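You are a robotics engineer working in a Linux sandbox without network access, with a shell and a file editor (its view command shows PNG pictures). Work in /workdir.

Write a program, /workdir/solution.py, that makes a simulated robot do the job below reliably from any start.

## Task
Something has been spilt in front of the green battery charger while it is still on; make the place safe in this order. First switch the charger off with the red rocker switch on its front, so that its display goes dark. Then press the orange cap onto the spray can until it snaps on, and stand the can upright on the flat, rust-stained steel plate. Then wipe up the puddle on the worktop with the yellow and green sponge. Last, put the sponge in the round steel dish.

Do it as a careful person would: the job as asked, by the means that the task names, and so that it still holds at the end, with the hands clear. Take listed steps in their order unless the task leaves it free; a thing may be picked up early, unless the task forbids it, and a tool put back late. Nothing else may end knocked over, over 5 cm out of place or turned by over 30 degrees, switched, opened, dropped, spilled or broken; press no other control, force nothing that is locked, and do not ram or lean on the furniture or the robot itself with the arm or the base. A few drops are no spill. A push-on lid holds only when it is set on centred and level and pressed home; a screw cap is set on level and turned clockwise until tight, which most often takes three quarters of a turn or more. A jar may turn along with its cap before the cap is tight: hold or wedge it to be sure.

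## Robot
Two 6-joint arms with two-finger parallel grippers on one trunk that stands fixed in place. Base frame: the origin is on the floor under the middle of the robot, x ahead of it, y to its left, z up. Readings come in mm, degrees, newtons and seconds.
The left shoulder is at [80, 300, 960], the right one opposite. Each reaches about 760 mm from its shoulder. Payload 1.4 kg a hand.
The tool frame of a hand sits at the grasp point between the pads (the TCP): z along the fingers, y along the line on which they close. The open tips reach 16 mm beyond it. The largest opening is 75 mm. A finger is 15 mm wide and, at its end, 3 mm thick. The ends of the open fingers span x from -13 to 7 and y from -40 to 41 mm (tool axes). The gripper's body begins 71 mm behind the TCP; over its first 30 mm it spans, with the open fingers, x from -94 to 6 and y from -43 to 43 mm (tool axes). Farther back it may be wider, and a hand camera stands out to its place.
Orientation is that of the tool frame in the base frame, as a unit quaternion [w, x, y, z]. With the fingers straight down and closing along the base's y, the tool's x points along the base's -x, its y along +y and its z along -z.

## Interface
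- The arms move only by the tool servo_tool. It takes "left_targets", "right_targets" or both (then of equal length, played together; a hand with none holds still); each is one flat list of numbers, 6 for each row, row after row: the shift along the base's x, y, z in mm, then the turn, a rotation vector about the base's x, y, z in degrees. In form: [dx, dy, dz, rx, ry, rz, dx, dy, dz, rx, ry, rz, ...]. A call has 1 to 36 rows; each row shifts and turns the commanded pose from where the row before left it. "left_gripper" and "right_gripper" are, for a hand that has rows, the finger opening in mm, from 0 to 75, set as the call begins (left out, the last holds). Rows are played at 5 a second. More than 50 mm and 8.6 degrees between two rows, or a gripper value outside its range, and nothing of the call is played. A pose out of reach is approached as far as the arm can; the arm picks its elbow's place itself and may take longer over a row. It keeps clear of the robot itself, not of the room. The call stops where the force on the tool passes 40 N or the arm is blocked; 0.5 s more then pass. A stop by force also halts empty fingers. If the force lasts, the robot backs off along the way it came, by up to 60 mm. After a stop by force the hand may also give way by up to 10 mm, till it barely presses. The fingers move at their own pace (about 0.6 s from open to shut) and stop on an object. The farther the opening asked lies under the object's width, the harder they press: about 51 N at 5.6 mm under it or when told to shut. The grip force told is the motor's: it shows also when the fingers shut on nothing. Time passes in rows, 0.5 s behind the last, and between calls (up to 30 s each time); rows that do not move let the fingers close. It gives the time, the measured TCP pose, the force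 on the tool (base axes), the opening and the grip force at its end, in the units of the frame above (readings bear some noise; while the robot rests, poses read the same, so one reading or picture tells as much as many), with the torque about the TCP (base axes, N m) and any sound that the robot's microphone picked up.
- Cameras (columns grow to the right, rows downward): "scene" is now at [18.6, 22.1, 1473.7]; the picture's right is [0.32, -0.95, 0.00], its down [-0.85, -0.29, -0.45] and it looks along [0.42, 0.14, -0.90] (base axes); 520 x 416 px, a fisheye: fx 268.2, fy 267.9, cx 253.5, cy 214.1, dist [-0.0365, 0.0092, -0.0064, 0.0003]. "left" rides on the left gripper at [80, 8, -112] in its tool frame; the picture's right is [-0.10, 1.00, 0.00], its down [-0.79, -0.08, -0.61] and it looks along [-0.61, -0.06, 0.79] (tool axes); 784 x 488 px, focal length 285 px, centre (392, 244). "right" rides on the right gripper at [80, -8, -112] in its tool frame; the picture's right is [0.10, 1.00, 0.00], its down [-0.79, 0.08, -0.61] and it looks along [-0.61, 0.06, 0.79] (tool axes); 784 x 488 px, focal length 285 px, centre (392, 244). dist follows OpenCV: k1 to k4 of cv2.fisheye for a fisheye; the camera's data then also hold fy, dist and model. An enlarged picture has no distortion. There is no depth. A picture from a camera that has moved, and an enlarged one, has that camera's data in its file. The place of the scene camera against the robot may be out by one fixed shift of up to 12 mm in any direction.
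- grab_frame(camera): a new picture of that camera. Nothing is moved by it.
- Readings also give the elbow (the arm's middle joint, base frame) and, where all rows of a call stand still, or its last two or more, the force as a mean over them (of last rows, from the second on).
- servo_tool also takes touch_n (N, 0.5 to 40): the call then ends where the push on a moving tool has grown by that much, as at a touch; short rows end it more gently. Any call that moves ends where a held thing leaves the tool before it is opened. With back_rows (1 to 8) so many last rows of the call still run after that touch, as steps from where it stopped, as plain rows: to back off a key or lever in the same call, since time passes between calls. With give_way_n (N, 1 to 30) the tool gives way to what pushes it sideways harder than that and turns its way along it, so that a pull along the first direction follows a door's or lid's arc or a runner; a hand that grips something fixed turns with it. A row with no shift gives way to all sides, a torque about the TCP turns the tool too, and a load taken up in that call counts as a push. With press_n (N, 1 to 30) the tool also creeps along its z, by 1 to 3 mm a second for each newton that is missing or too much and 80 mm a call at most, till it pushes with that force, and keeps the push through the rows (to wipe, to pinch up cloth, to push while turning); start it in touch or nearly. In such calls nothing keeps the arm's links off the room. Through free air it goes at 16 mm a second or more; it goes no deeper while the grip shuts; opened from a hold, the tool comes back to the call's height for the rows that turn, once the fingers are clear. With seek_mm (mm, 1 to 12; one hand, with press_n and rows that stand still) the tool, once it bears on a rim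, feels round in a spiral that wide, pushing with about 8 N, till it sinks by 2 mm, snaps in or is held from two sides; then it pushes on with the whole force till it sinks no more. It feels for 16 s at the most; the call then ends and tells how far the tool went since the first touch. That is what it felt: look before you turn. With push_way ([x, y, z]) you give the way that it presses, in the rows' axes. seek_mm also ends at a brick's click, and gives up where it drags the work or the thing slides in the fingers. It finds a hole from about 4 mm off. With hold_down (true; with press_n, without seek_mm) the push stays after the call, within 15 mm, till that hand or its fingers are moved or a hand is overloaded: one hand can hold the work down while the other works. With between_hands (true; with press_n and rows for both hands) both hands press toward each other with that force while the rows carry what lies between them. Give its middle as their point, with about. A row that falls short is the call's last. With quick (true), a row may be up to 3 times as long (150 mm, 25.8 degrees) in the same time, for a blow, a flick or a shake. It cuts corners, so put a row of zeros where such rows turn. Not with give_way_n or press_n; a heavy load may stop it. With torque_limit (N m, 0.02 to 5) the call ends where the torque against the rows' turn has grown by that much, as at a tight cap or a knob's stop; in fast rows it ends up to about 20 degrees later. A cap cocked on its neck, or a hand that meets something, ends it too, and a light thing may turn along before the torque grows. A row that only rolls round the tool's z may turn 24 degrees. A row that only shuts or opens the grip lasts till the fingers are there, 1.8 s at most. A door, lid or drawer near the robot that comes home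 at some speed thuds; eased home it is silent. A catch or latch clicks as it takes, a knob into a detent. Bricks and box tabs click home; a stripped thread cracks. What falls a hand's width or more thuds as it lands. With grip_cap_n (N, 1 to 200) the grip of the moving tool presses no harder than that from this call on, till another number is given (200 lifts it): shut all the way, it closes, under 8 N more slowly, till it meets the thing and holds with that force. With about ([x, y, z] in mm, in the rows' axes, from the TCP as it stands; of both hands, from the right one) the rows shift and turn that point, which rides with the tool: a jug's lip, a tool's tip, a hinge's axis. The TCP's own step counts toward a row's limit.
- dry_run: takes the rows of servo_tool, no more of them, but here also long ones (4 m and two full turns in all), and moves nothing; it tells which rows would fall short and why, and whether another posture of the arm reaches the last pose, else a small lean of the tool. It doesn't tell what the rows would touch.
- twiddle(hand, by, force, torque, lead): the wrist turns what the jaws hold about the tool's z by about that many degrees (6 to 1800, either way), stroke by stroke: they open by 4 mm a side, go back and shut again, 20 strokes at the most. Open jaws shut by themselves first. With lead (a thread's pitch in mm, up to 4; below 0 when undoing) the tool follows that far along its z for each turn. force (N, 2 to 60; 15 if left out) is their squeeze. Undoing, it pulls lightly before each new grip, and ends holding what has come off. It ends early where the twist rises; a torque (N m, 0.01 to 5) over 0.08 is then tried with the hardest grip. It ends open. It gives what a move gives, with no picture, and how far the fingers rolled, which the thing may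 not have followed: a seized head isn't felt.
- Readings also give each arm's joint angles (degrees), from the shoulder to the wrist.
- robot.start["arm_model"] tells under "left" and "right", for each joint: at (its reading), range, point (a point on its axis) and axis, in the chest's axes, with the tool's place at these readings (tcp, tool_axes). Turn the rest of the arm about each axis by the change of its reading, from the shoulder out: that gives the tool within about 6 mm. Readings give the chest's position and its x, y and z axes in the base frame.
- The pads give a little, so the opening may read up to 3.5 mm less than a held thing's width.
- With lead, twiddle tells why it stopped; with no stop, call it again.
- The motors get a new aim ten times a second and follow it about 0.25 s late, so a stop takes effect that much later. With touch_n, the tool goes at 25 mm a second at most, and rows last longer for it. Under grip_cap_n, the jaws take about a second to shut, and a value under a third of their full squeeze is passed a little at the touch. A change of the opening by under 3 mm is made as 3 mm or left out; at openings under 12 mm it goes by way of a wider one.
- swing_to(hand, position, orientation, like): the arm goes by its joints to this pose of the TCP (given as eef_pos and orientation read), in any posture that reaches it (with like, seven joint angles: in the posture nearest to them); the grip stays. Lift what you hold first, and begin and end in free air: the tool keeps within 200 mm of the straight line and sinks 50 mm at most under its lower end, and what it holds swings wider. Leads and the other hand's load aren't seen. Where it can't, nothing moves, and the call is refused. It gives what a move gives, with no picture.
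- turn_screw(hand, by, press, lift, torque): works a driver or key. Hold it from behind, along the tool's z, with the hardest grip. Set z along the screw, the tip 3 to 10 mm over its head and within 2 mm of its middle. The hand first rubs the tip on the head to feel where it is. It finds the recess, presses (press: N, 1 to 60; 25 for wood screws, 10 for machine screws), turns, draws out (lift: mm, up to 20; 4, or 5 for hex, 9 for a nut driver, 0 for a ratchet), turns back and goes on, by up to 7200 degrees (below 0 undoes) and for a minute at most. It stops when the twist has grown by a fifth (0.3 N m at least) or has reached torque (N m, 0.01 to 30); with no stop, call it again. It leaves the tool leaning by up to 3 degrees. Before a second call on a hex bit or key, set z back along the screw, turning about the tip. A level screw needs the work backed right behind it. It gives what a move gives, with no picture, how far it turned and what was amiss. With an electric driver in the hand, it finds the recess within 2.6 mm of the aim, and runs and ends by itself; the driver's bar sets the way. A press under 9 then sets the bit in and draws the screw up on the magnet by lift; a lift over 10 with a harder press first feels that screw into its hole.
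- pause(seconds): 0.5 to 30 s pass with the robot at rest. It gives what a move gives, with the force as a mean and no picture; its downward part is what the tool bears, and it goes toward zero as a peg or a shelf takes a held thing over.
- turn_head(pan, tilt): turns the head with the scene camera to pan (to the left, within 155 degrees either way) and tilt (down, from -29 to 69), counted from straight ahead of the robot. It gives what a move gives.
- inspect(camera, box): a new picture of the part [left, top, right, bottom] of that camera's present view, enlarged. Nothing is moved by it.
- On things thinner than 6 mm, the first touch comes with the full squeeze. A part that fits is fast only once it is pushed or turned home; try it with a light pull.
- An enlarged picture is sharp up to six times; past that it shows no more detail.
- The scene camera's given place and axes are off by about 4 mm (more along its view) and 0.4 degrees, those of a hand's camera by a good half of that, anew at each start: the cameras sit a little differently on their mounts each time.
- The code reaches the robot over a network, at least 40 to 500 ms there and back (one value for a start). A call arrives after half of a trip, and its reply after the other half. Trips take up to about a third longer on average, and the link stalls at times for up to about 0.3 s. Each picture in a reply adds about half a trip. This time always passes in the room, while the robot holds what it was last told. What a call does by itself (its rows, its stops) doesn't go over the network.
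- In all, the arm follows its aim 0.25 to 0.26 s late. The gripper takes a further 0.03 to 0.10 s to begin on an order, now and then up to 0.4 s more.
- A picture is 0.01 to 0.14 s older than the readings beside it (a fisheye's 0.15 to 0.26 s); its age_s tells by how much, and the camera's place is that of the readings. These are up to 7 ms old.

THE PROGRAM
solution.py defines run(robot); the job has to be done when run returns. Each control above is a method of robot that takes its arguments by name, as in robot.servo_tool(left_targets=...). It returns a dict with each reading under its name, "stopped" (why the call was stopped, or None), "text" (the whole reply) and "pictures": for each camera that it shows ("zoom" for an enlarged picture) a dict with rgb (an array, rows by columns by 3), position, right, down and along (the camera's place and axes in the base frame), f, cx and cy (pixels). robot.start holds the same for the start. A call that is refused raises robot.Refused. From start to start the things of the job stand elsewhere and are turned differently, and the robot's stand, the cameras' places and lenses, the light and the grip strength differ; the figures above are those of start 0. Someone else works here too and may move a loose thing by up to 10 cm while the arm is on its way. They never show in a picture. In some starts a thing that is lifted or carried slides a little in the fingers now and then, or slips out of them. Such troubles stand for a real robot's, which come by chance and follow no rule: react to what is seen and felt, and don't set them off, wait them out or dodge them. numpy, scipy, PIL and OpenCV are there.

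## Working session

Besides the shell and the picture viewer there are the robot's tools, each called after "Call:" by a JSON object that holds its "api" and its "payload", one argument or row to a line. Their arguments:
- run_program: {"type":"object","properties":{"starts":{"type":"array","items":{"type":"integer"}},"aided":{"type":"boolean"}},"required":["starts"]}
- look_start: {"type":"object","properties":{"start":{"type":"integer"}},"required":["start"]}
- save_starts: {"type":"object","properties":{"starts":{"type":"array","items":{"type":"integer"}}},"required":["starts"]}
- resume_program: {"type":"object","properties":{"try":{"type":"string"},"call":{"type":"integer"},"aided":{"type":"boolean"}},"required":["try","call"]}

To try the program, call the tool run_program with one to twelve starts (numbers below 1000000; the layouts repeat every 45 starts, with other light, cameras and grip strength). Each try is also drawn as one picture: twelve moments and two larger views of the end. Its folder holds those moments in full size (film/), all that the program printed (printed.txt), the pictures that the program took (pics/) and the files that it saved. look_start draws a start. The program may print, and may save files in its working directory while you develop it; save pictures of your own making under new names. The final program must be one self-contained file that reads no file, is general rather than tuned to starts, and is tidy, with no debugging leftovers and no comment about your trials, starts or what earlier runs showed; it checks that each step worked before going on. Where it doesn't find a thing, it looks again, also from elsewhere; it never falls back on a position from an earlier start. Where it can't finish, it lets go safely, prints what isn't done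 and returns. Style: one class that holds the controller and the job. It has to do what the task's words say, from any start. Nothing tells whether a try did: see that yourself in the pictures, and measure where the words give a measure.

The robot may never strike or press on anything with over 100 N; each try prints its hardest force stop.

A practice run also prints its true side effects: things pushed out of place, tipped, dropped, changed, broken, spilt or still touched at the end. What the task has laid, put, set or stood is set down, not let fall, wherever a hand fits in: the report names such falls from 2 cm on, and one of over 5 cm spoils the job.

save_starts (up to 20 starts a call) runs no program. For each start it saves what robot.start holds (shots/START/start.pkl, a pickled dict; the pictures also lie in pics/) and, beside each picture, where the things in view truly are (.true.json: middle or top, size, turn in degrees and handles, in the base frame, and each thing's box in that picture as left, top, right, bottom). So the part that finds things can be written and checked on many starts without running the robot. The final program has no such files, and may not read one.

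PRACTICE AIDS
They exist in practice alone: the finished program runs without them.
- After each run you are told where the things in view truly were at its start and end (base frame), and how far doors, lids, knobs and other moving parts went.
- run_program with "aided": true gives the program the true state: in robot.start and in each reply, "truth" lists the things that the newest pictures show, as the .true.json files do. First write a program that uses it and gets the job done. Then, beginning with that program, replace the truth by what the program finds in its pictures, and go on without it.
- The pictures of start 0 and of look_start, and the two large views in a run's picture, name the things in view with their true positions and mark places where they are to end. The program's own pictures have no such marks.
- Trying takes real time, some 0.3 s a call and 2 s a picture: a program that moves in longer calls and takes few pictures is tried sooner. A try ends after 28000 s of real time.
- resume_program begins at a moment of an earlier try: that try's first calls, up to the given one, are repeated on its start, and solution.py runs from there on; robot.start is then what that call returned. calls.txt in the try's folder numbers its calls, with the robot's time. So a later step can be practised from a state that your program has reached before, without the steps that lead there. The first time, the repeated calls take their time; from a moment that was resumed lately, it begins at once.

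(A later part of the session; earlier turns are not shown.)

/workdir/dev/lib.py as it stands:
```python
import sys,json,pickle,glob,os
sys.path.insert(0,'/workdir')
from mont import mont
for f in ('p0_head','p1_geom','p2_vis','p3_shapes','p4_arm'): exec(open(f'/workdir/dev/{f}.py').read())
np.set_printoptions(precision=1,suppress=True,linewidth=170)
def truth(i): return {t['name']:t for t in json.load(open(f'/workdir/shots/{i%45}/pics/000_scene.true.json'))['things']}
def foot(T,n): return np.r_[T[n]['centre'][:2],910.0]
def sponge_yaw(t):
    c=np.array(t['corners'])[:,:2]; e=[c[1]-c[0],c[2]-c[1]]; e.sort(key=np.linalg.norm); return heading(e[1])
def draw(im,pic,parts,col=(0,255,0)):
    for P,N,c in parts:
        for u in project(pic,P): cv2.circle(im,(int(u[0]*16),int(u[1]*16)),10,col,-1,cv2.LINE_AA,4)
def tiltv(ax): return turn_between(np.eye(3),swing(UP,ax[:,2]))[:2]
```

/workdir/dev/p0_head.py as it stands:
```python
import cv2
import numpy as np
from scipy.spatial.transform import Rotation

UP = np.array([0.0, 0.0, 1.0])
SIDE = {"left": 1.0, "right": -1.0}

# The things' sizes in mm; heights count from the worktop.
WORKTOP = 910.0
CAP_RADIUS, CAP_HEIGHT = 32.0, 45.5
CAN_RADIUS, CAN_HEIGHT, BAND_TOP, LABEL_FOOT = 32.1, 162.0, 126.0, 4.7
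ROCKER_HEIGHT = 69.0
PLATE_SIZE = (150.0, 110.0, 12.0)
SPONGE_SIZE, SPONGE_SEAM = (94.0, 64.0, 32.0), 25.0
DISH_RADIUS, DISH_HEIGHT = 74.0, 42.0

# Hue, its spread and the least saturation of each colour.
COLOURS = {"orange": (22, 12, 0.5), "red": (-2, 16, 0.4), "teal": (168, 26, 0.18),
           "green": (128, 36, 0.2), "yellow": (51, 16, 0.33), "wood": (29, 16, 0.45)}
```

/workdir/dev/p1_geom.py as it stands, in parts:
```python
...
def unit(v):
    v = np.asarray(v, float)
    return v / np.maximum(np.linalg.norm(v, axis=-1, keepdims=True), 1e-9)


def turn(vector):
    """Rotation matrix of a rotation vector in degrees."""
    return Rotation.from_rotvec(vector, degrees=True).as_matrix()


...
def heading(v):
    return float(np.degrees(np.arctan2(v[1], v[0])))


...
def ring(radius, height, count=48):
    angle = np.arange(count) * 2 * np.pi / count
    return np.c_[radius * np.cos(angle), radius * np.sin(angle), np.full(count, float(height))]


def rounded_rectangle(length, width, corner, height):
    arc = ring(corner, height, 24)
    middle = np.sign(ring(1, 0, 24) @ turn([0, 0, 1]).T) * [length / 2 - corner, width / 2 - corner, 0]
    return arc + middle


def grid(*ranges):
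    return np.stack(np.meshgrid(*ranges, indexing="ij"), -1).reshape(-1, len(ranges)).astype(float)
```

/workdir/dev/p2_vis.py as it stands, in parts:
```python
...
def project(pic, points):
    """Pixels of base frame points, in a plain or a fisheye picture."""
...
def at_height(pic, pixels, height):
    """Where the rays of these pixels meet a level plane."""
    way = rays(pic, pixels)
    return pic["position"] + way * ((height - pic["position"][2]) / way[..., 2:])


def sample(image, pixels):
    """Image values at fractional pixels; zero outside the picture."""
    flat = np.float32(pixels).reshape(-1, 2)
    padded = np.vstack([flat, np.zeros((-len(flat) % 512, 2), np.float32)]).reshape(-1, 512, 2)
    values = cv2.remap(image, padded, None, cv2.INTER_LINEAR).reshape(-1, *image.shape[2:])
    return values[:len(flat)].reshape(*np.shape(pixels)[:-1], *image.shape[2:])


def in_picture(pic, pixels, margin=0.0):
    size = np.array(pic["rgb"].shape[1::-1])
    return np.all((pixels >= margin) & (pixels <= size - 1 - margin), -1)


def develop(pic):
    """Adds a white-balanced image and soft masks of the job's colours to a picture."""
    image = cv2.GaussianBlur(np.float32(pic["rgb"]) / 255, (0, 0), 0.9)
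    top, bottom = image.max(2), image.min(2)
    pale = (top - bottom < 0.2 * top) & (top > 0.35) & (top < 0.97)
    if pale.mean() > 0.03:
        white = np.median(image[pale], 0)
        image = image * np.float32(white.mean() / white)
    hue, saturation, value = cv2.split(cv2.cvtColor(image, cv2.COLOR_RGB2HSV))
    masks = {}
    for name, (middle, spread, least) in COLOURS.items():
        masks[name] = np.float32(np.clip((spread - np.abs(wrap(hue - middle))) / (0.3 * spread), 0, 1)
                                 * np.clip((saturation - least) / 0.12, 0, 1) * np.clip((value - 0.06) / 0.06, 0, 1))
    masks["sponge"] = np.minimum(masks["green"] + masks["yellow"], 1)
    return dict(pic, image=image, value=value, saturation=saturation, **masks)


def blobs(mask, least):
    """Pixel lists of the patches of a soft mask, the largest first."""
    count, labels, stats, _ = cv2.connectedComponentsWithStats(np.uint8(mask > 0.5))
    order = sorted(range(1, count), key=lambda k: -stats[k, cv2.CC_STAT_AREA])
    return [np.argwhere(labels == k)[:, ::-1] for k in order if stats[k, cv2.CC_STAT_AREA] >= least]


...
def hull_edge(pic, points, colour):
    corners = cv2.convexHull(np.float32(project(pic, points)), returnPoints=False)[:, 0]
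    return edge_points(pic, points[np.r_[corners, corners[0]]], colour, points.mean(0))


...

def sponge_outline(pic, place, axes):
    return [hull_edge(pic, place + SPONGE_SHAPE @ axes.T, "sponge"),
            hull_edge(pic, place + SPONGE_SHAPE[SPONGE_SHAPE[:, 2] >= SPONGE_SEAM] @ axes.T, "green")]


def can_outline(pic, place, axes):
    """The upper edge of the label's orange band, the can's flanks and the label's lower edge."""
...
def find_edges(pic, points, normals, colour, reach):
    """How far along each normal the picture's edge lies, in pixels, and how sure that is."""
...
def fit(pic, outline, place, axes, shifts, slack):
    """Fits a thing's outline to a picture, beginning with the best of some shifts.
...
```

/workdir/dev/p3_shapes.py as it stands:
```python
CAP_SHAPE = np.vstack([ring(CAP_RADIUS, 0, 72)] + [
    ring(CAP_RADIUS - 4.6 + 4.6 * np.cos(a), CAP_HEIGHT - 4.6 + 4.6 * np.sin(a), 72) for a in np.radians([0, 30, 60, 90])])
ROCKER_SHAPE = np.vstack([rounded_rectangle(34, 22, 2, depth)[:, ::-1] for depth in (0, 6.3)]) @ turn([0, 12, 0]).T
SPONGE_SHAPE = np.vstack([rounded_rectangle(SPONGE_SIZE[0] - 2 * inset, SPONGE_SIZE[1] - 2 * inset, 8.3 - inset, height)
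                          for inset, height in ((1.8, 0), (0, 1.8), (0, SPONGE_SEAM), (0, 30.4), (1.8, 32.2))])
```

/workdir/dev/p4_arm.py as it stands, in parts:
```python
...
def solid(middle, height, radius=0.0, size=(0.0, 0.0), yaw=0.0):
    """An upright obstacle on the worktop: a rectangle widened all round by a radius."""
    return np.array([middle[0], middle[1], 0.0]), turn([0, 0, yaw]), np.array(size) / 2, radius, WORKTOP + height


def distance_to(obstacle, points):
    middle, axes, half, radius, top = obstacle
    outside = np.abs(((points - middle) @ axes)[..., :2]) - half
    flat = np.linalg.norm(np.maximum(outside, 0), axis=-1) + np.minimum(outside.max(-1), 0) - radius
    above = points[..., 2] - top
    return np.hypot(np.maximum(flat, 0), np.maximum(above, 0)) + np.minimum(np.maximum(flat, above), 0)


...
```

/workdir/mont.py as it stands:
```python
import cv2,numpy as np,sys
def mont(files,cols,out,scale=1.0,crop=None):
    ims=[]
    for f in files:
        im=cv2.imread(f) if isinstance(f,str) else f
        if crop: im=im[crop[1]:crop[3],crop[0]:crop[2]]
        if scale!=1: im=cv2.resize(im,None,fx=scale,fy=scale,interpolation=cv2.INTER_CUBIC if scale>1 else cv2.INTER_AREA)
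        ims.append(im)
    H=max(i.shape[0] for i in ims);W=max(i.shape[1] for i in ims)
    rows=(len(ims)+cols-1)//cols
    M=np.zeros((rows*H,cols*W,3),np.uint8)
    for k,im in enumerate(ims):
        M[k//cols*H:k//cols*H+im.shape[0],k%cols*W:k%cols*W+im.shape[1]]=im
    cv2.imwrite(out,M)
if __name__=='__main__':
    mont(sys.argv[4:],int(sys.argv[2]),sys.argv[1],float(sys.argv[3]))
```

```bash
cd /workdir; cat > dev/p5_find.py <<'E'
# ---------------------------------------------------------------- finding things from above

def pixels_for(pic, area):
    """How many pixels an area in square mm covers at the worktop's distance."""
    return area * (pic["f"] / 850) ** 2


def in_work_area(points):
    return (points[..., 0] > 330) & (points[..., 0] < 900) & (np.abs(points[..., 1]) < 620)


def standing(pic, colour, area, height):
    """For each patch of a colour in the work area, its points put at a height over the worktop."""
    patches = [at_height(pic, blob, WORKTOP + height) - height * UP for blob in blobs(pic[colour], pixels_for(pic, area))]
    return [patch for patch in patches if in_work_area(patch.mean(0))][:6]


def fit_standing(pic, outline, place, yaw=0.0, span=20, turns=0.01):
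    steps = np.arange(-span, span + 1, 2.5)
    return fit(pic, outline, place, turn([0, 0, yaw]), grid(steps, steps, [0]), (20, 20, 0.01, 0.01, 0.01, turns))


def coverage(pic, colour, points):
    return float(np.mean(sample(pic[colour], project(pic, points))))


def best_of(fits, least):
    """The best borne out of some fits that lie in the work area, if it is good enough."""
    return max((found for found in fits if found[2] >= least and in_work_area(found[0])),
               key=lambda found: found[2], default=None)


def spot_cap(pic):
    fits = [fit_standing(pic, cap_outline, patch.mean(0)) for patch in standing(pic, "orange", 1200, CAP_HEIGHT / 2)]
    return best_of([found for found in fits if coverage(pic, "orange", found[0] + CAP_SHAPE * [0.7, 0.7, 1]) > 0.85], 0.7)


def spot_can(pic):
    fits = []
    for patch in standing(pic, "orange", 120, BAND_TOP - 8):
        back = unit((patch.mean(0) - pic["position"]) * [1, 1, 0])
        found = fit_standing(pic, can_outline, patch.mean(0) + 20 * back, span=30)
        front = found[0] - CAN_RADIUS * back
        dome, belly = (np.linspace(*ends, 12)[:, None] * UP + front for ends in ((134, 150), (30, 85)))
        if coverage(pic, "orange", dome) < 0.3 and coverage(pic, "orange", belly) < 0.5:
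            fits.append(found)
    return best_of(fits, 0.5)


def spot_charger(pic):
    fits = [fit_standing(pic, charger_outline, np.median(patch, 0), span=40, turns=15)
            for patch in standing(pic, "teal", 5000, CHARGER_SIZE[2])]
    return best_of(fits, 0.4)


def spot_plate(pic):
    fits = [fit_standing(pic, plate_outline, patch.mean(0), yaw, turns=10)
            for patch in standing(pic, "rust", 700, PLATE_SIZE[2])[:3] for yaw in range(-90, 90, 30)]
    return best_of(fits, 0.4)


def spot_sponge(pic):
    fits = []
    for patch in standing(pic, "green", 1500, SPONGE_SIZE[2]):
        middle, size, angle = cv2.minAreaRect(np.float32(patch[:, :2]))
        fits.append(fit_standing(pic, sponge_outline, np.array([*middle, WORKTOP]), angle + 90 * (size[1] > size[0]), turns=15))
    return best_of(fits, 0.55)


def from_above(pic, layer, height, cell):
    """A layer of the picture as a map of a level plane, and the map's points."""
    ahead, aside = np.arange(330, 900, cell), np.arange(-640, 640, cell)
    points = grid(ahead, aside, [WORKTOP + height]).reshape(len(ahead), len(aside), 3)
    pixels = project(pic, points)
    return sample(pic[layer], pixels), points, in_picture(pic, pixels, 3)


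def spot_dish(pic):
    """The dish is the one place with an edge all round a circle of its rim's size and grey metal inside."""
    value, points, seen = from_above(pic, "value", DISH_HEIGHT, 1.5)
    shade = np.log(value + 0.05)
    slope = [cv2.Sobel(shade, cv2.CV_32F, *way) / 8 for way in ((0, 1), (1, 0))]
    strength = np.hypot(*slope) + 1e-6
    weight = np.minimum(strength / 0.04, 1) * cv2.erode(np.uint8(seen), np.ones((5, 5))) / strength ** 2
    x, y = np.mgrid[-55:56, -55:56] * 1.5
    rim = np.exp(-0.5 * ((np.hypot(x, y) - DISH_RADIUS) / 1.5) ** 2) / np.maximum(x * x + y * y, 1)
    rim /= np.sum(rim * (x * x + y * y))
    votes = sum(cv2.filter2D(np.float32(weight * a), -1, np.float32(rim * b), borderType=cv2.BORDER_CONSTANT) for a, b in (
        (slope[0] ** 2 - slope[1] ** 2, x * x - y * y), (2 * slope[0] * slope[1], 2 * x * y)))
    best = np.unravel_index(np.argmax(votes), votes.shape)
    inside = points[best] + ring(30, 0)
    if coverage(pic, "saturation", inside) > 0.3 and coverage(pic, "sponge", inside) < 0.2:
        return None
    return best_of([(points[best] - DISH_HEIGHT * UP, np.eye(3), float(votes[best]))], 0.3)


def spot_edge(pic):
    """How far ahead the worktop begins: where the wooden front gives way to the pale top."""
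    wood, points, seen = from_above(pic, "wood", 0, 2.0)
    wood = cv2.blur(wood, (1, 9))
    drop = (wood[:-10] - wood[10:]) * seen[:-10] * seen[10:] * (points[:-10, :, 0] < 600)
    drop = drop.sum(1) / max(seen.sum(1).max(), 1)
    return float(points[np.argmax(drop) + 5, 0, 0]) if drop.max() > 0.3 else None


def wet_points(pic, obstacles):
    """Points of the worktop that are bluer and darker than the dry top round them."""
    image, points, free = from_above(pic, "image", 0, 1.5)
    for height in np.linspace(0, 0.28, 15):
        for obstacle in obstacles:
            if WORKTOP + height * (pic["position"][2] - WORKTOP) < obstacle[4] + 10:
                free[free] = distance_to(obstacle, points[free] + height * (pic["position"] - points[free])) > 8
    red, green, blue = np.log(cv2.blur(image, (3, 3)) + 0.02).transpose(2, 0, 1)
    free &= np.abs(green - np.median(green[free])) < 0.6
    tint = (green + blue) / 2 - red
    wet = np.float32(free & (tint - np.median(tint[free]) > 0.07) & (green - red - np.median((green - red)[free]) > 0.04))
    return [points[blob[:, 1], blob[:, 0]] for blob in blobs(cv2.morphologyEx(wet, cv2.MORPH_OPEN, np.ones((2, 2))), 8)]


E
python3 - <<'E'
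import re
s=open('/workdir/dev/p2_vis.py').read()
s=s.replace('''def sponge_outline(''','''def charger_outline(pic, place, axes):
    return [hull_edge(pic, place + CHARGER_SHAPE @ axes.T, "teal")]


def plate_outline(pic, place, axes):
    return [hull_edge(pic, place + PLATE_SHAPE @ axes.T, "plate")]


def sponge_outline(''')
s=s.replace('''    return dict(pic, image''','''    masks["plate"] = np.minimum(masks["steel"] + masks["rust"], 1) * np.clip((value - 0.15) / 0.1, 0, 1)
    return dict(pic, image''')
s=s.replace('''np.clip((saturation - least) / 0.12, 0, 1)''','''np.clip((saturation - least) / min(least, 0.12), 0, 1)''')
open('/workdir/dev/p2_vis.py','w').write(s)
s=open('/workdir/dev/p0_head.py').read()
s=s.replace('"wood": (29, 16, 0.45)}','"wood": (29, 16, 0.45),\n           "rust": (6, 20, 0.18), "steel": (225, 70, 0.035)}').replace('ROCKER_HEIGHT = 69.0','CHARGER_SIZE, ROCKER_PLACE = (150.0, 220.0, 132.0), np.array([-85.0, -60.0, 69.0])')
open('/workdir/dev/p0_head.py','w').write(s)
s=open('/workdir/dev/p3_shapes.py').read()
s=s.replace('SPONGE_SHAPE =','''CHARGER_SHAPE = np.vstack([rounded_rectangle(CHARGER_SIZE[0] - 2 * inset, CHARGER_SIZE[1] - 2 * inset, 7 - inset, height)
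                           for inset, height in ((2, 6), (0, 10), (0, CHARGER_SIZE[2] - 5), (4, CHARGER_SIZE[2]))])
PLATE_SHAPE = np.vstack([rounded_rectangle(*PLATE_SIZE[:2], 1, height) for height in (0, PLATE_SIZE[2])])
SPONGE_SHAPE =''')
open('/workdir/dev/p3_shapes.py','w').write(s)
E
sed -i "s/'p4_arm')/'p4_arm','p5_find')/" dev/lib.py
cat > dev/an8.py <<'E'
exec(open('dev/lib.py').read())
import time
ims=[]
for d in sorted(glob.glob('runs/008_start*')):
    i=int(d.split('start')[1]); L=pickle.load(open(d+'/log.pkl','rb')); T=truth(i); sw=np.array(T['charger switch']['centre'])
    tr=dict(cap=foot(T,'lid'),can=foot(T,'brake cleaner can'),charger=sw+[81,60,-69],plate=foot(T,'steel plate'),sponge=foot(T,'sponge'),dish=foot(T,'steel parts dish'))
    pics=[develop(o['pictures']['zoom']) for t,o in L if t=='tile']
    s=f'{i} '; imgs=[p['rgb'][...,::-1].copy() for p in pics]
    for n in tr:
        s+=f'|{n}'
        for p,im in zip(pics,imgs):
            f=globals()['spot_'+n](p)
            if f: 
                s+=f' ({(f[0]-tr[n])[0]:.0f},{(f[0]-tr[n])[1]:.0f} {f[2]:.2f}'+(f' y{heading(f[1][:,0]):.0f})' if n in('charger','plate') else ')')
                if n!='dish': draw(im,p,globals()[n+'_outline'](p,*f[:2]))
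    s+=f'|edge {spot_edge(pics[1])-sw[0]+219}'
    obs=[solid(tr['cap'],46,40),solid(tr['can'],162,42),solid(tr['charger'],175,12,(150,220)),solid(tr['plate'],12,15,(150,110)),solid(tr['sponge'],32,10,(94,64),sponge_yaw(T['sponge'])),solid(tr['dish'],42,84)]
    W=wet_points(pics[1],obs); s+=' wet '+' '.join(f'{len(w)}@{(w.mean(0)-sw)[:2].round()}' for w in W[:3])
    print(s)
    if i in(9,35): ims+=imgs
mont(ims,3,'v/m1.png')
E
time python3 dev/an8.py
```

```text
10 |cap (-9,-1 0.94) (-9,-1 0.95)|can|charger|plate (-3,1 0.61 y0)|sponge (-8,-3 0.86) (-7,-3 0.95)|dish (101,567 0.40) (-6,-6 0.67)|edge 2.0 wet 1377@[ -95. -261.]
17 |cap (7,-1 0.99) (7,-0 1.00)|can (7,-1 0.65)|charger|plate (7,-3 0.63 y0)|sponge (8,-0 0.85) (8,-0 0.84)|dish (-120,672 0.37) (113,30 0.39) (10,-2 0.70)|edge 18.0 wet 1369@[ -79. -259.]
22 |cap (2,-1 0.97) (2,-1 0.99)|can (3,-1 0.64) (3,-1 0.51)|charger|plate (2,-2 0.60 y2)|sponge (3,-3 0.81) (3,-3 0.83)|dish (-35,716 0.40) (344,320 0.38) (6,-7 0.70)|edge 12.0 wet 1393@[ -84. -261.]
27 |cap (4,-4 1.00) (4,-4 1.00)|can (6,-4 0.69) (6,-4 0.66)|charger|plate (5,-3 0.76 y-0)|sponge (1,-4 0.94) (1,-4 0.92)|dish (-96,744 0.36) (147,102 0.40) (2,-4 0.62)|edge 14.0 wet 1359@[ -84. -263.]
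28 |cap (7,4 0.99) (7,4 1.00)|can (9,4 0.68)|charger|plate (-10,-11 0.42 y-99)|sponge (7,1 0.91) (7,1 0.92)|dish (-106,708 0.43) (172,74 0.49) (8,-0 0.66)|edge 16.0 wet 1381@[ -80. -257.]
33 |cap (16,8 0.72) (16,7 0.74)|can (19,11 0.51)|charger|plate (21,13 0.60 y0)|sponge|dish (72,576 0.38) (4,30 0.35) (20,-3 0.64)|edge 26.0 wet 1433@[ -69. -255.]
35 |cap (-12,-9 0.93) (-12,-9 0.91)|can|charger|plate (-16,-15 0.46 y-0)|sponge (-10,-3 0.92) (-10,-3 0.89)|dish (-17,666 0.41) (218,40 0.46) (-12,-0 0.66)|edge 0.0 wet 1284@[ -99. -263.]
39 |cap (2,2 0.70) (2,2 0.98)|can (3,2 0.68) (3,2 0.68)|charger|plate (3,3 0.57 y0)|sponge (2,-0 0.89)|dish (53,566 0.43) (52,500 0.40) (4,-2 0.62)|edge 12.0 wet 1383@[ -84. -258.]
5 |cap (0,9 0.98) (0,8 0.96)|can|charger|plate (-19,-7 0.43 y-100)|sponge (3,3 0.82) (3,3 0.83)|dish (-131,726 0.52) (118,100 0.40) (7,2 0.65)|edge 12.0 wet 1414@[ -84. -253.]
9 |cap (3,1 1.00)|can (3,0 0.66) (3,0 0.68)|charger|plate (-12,22 0.42 y-83)|sponge (6,1 0.89)|dish (142,114 0.36) (8,1 0.64)|edge 14.0 wet 1376@[ -82. -258.]
real	0m19.921s
user	0m22.744s
sys	0m0.169s
```

View /workdir/v/m1.png

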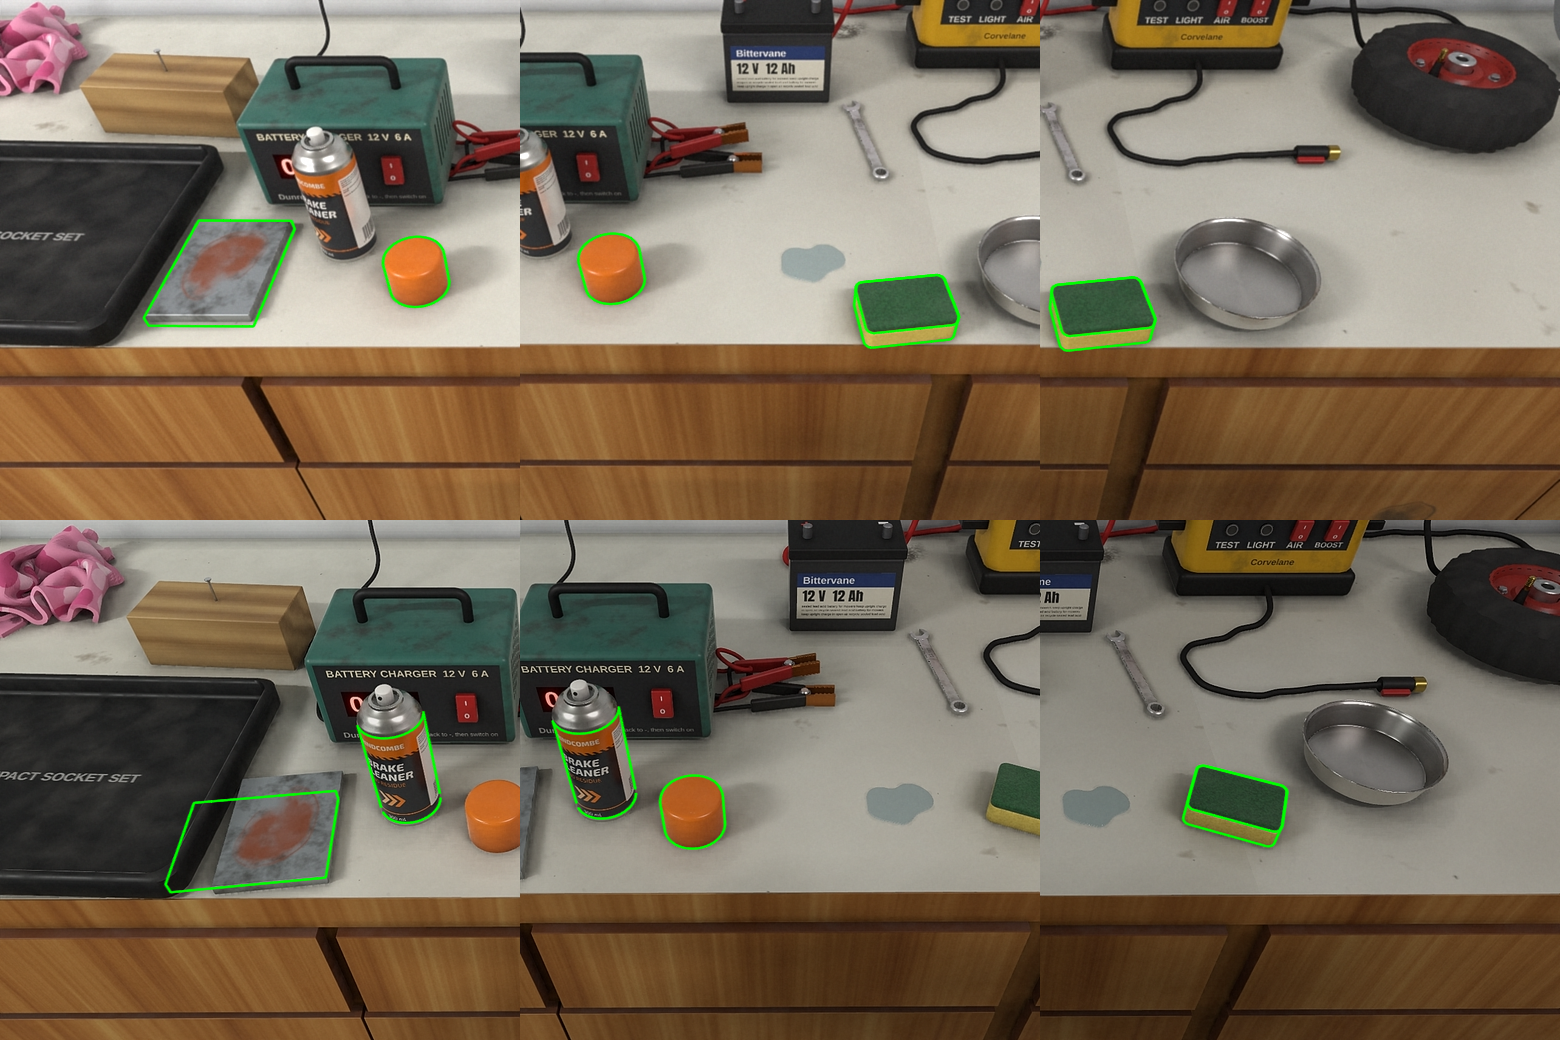

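```bash
cd /workdir; cat > dev/an9.py <<'E'
exec(open('dev/lib.py').read())
ims=[]
for i in (35,5,28):
    L=pickle.load(open(f'runs/008_start{i}/log.pkl','rb')); T=truth(i); sw=np.array(T['charger switch']['centre'])
    p=develop(L[1][1]['pictures']['zoom']); im=p['rgb'][...,::-1].copy()
    for n,pl in (('charger',sw+[81,60,-69]),('can',foot(T,'brake cleaner can'))):
        f=fit(p,globals()[n+'_outline'],pl,np.eye(3),grid(np.arange(-25,26,2),np.arange(-25,26,2),[0]),(20,20,8,.01,.01,5)); draw(im,p,globals()[n+'_outline'](p,*f[:2])); print(n,f[0]-pl,f[2])
    for patch in standing(p, "orange", 120, BAND_TOP - 8): print(len(patch),patch.mean(0)-foot(T,'brake cleaner can'))
    ims+=[im[:380],np.uint8(np.dstack([p['plate'],p['teal'],p['orange']])*255)[:380]]
mont(ims[::2]+ims[1::2],3,'v/m1.png')
E
python3 dev/an9.py
```

```text
charger [  4.2  -3.6 -20.1] 0.3418940609951846
can [-8.9 -8.8 -4.1] 0.5588235294117647
68176 [-335.1  -55.4    0. ]
3332 [-170.9 -133.1    0. ]
3065 [-273.9  137.6    0. ]
868 [-46.  -20.7   0. ]
charger [ 2.8 11.6 -1.4] 0.38164251207729466
can [-2.6  8.8  3.2] 0.6911764705882353
3879 [ -78.8 -107.5    0. ]
3061 [-183.8  174.4    0. ]
750 [-22.3   2.    0. ]
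225 [-182.8  129.     0. ]
charger [10.3  5.6 -1.3] 0.397456279809221
can [4.6 2.3 4.1] 0.6521739130434783
3765 [-131.3 -123.5    0. ]
1775 [-233.8  141.2    0. ]
1164 [-21.8 -10.5   0. ]
195 [-234.9  108.1    0. ]
```

View /workdir/v/m1.png

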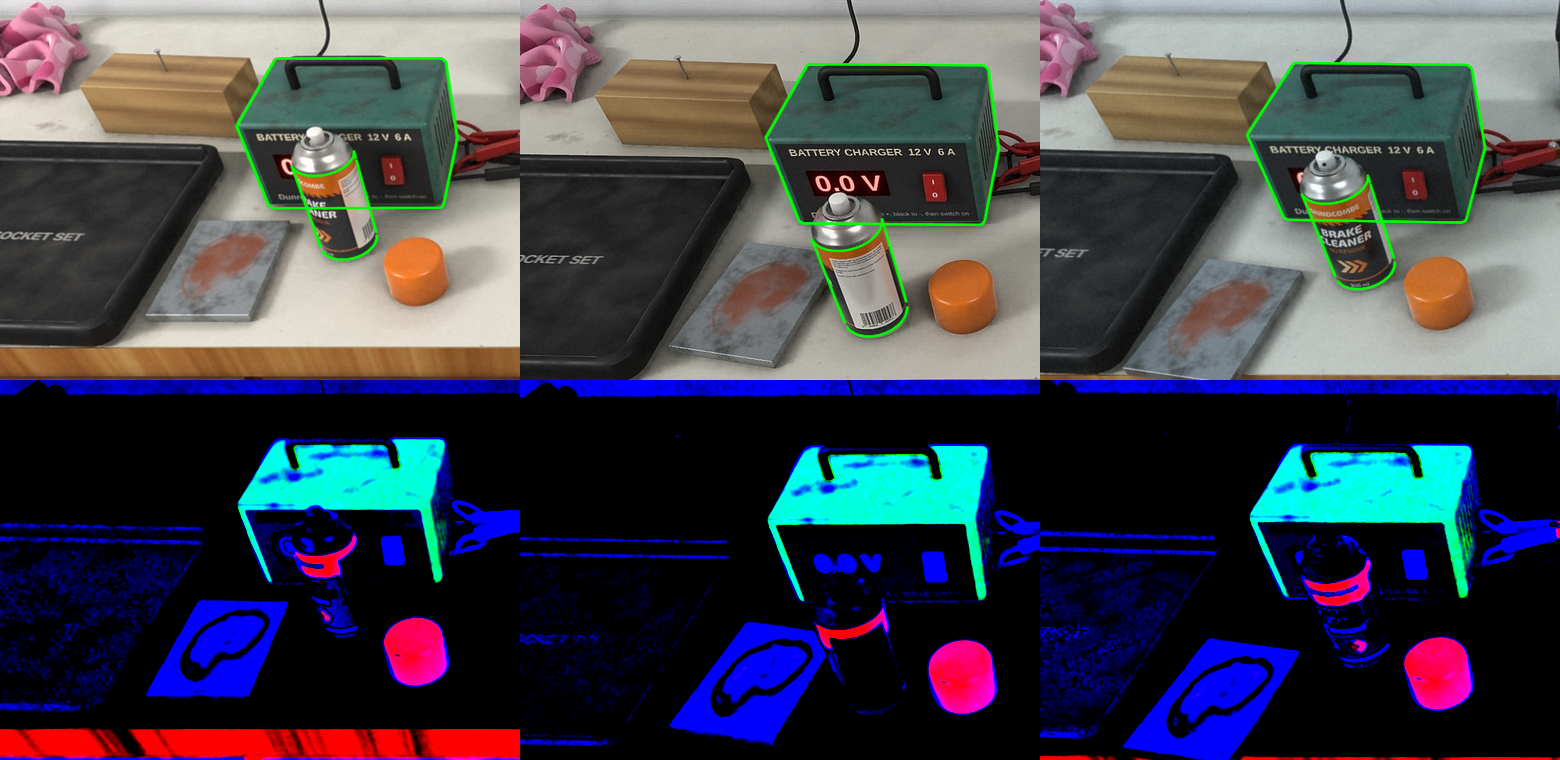

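```bash
cd /workdir; cat > dev/an9.py <<'E'
exec(open('dev/lib.py').read())
ims=[]
for i in (35,5,28):
    L=pickle.load(open(f'runs/008_start{i}/log.pkl','rb')); T=truth(i); sw=np.array(T['charger switch']['centre'])
    p=develop(L[1][1]['pictures']['zoom']); pl=foot(T,'brake cleaner can')
    f=fit(p,can_outline,pl,np.eye(3),grid(np.arange(-25,26,2),np.arange(-25,26,2),[0]),(20,20,8,.01,.01,5))
    parts=can_outline(p,*f[:2])
    for k in (0,2,4):
        m,s=find_edges(p,*parts[k],2.5); print(k,m[::3],s[::3])
    u=project(p,f[0]+[0,0,120]).astype(int); im=cv2.resize(p['rgb'][u[1]-45:u[1]+35,u[0]-45:u[0]+45,::-1],None,fx=5,fy=5,interpolation=cv2.INTER_CUBIC)
    for P,N,c in parts:
        for q in (project(p,P)-u+[45,45]+.5)*5: cv2.circle(im,tuple(q.astype(int)),1,(0,255,0),-1)
    ims.append(im)
mont(ims,3,'v/m1.png')
E
python3 dev/an9.py
```

```text
0 [-4.   2.4  2.4  2.6  2.7  0.2 -0.1 -0.2 -0.2 -0.2 -0.1  0.2  0.1 -0.2 -0.6 -0.4  0.3  2.9 -2. ] [0.  0.3 1.  0.8 0.7 1.  1.  1.  1.  1.  1.  1.  1.  1.  1.  1.  1.  0.7 0. ]
2 [-3.4 -4.  -4. ] [0. 0. 0.]
4 [-2. -4.] [0. 0.]
0 [-2.  -2.   1.1  1.   0.9  0.9  0.8  0.6  0.6  0.4  0.3  0.2  0.2  0.1 -0.5 -0.6 -0.6 -4.  -3.3] [0. 0. 1. 1. 1. 1. 1. 1. 1. 1. 1. 1. 1. 1. 1. 1. 1. 0. 0.]
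2 [-2. -2.] [0. 0.]
4 [-2.  -2.7] [0. 0.]
0 [-2.5  2.3  2.6  0.1  0.   0.   0.   0.  -0.   0.1  0.   0.2  0.2 -0.2 -0.2 -0.1  0.1  3.   3. ] [0.  0.8 0.8 1.  1.  1.  1.  1.  1.  1.  1.  1.  1.  1.  1.  1.  1.  0.6 0.2]
2 [-2.6  1.5  1.6] [0. 0. 1.]
4 [-3.1  0.6] [0.  0.1]
```

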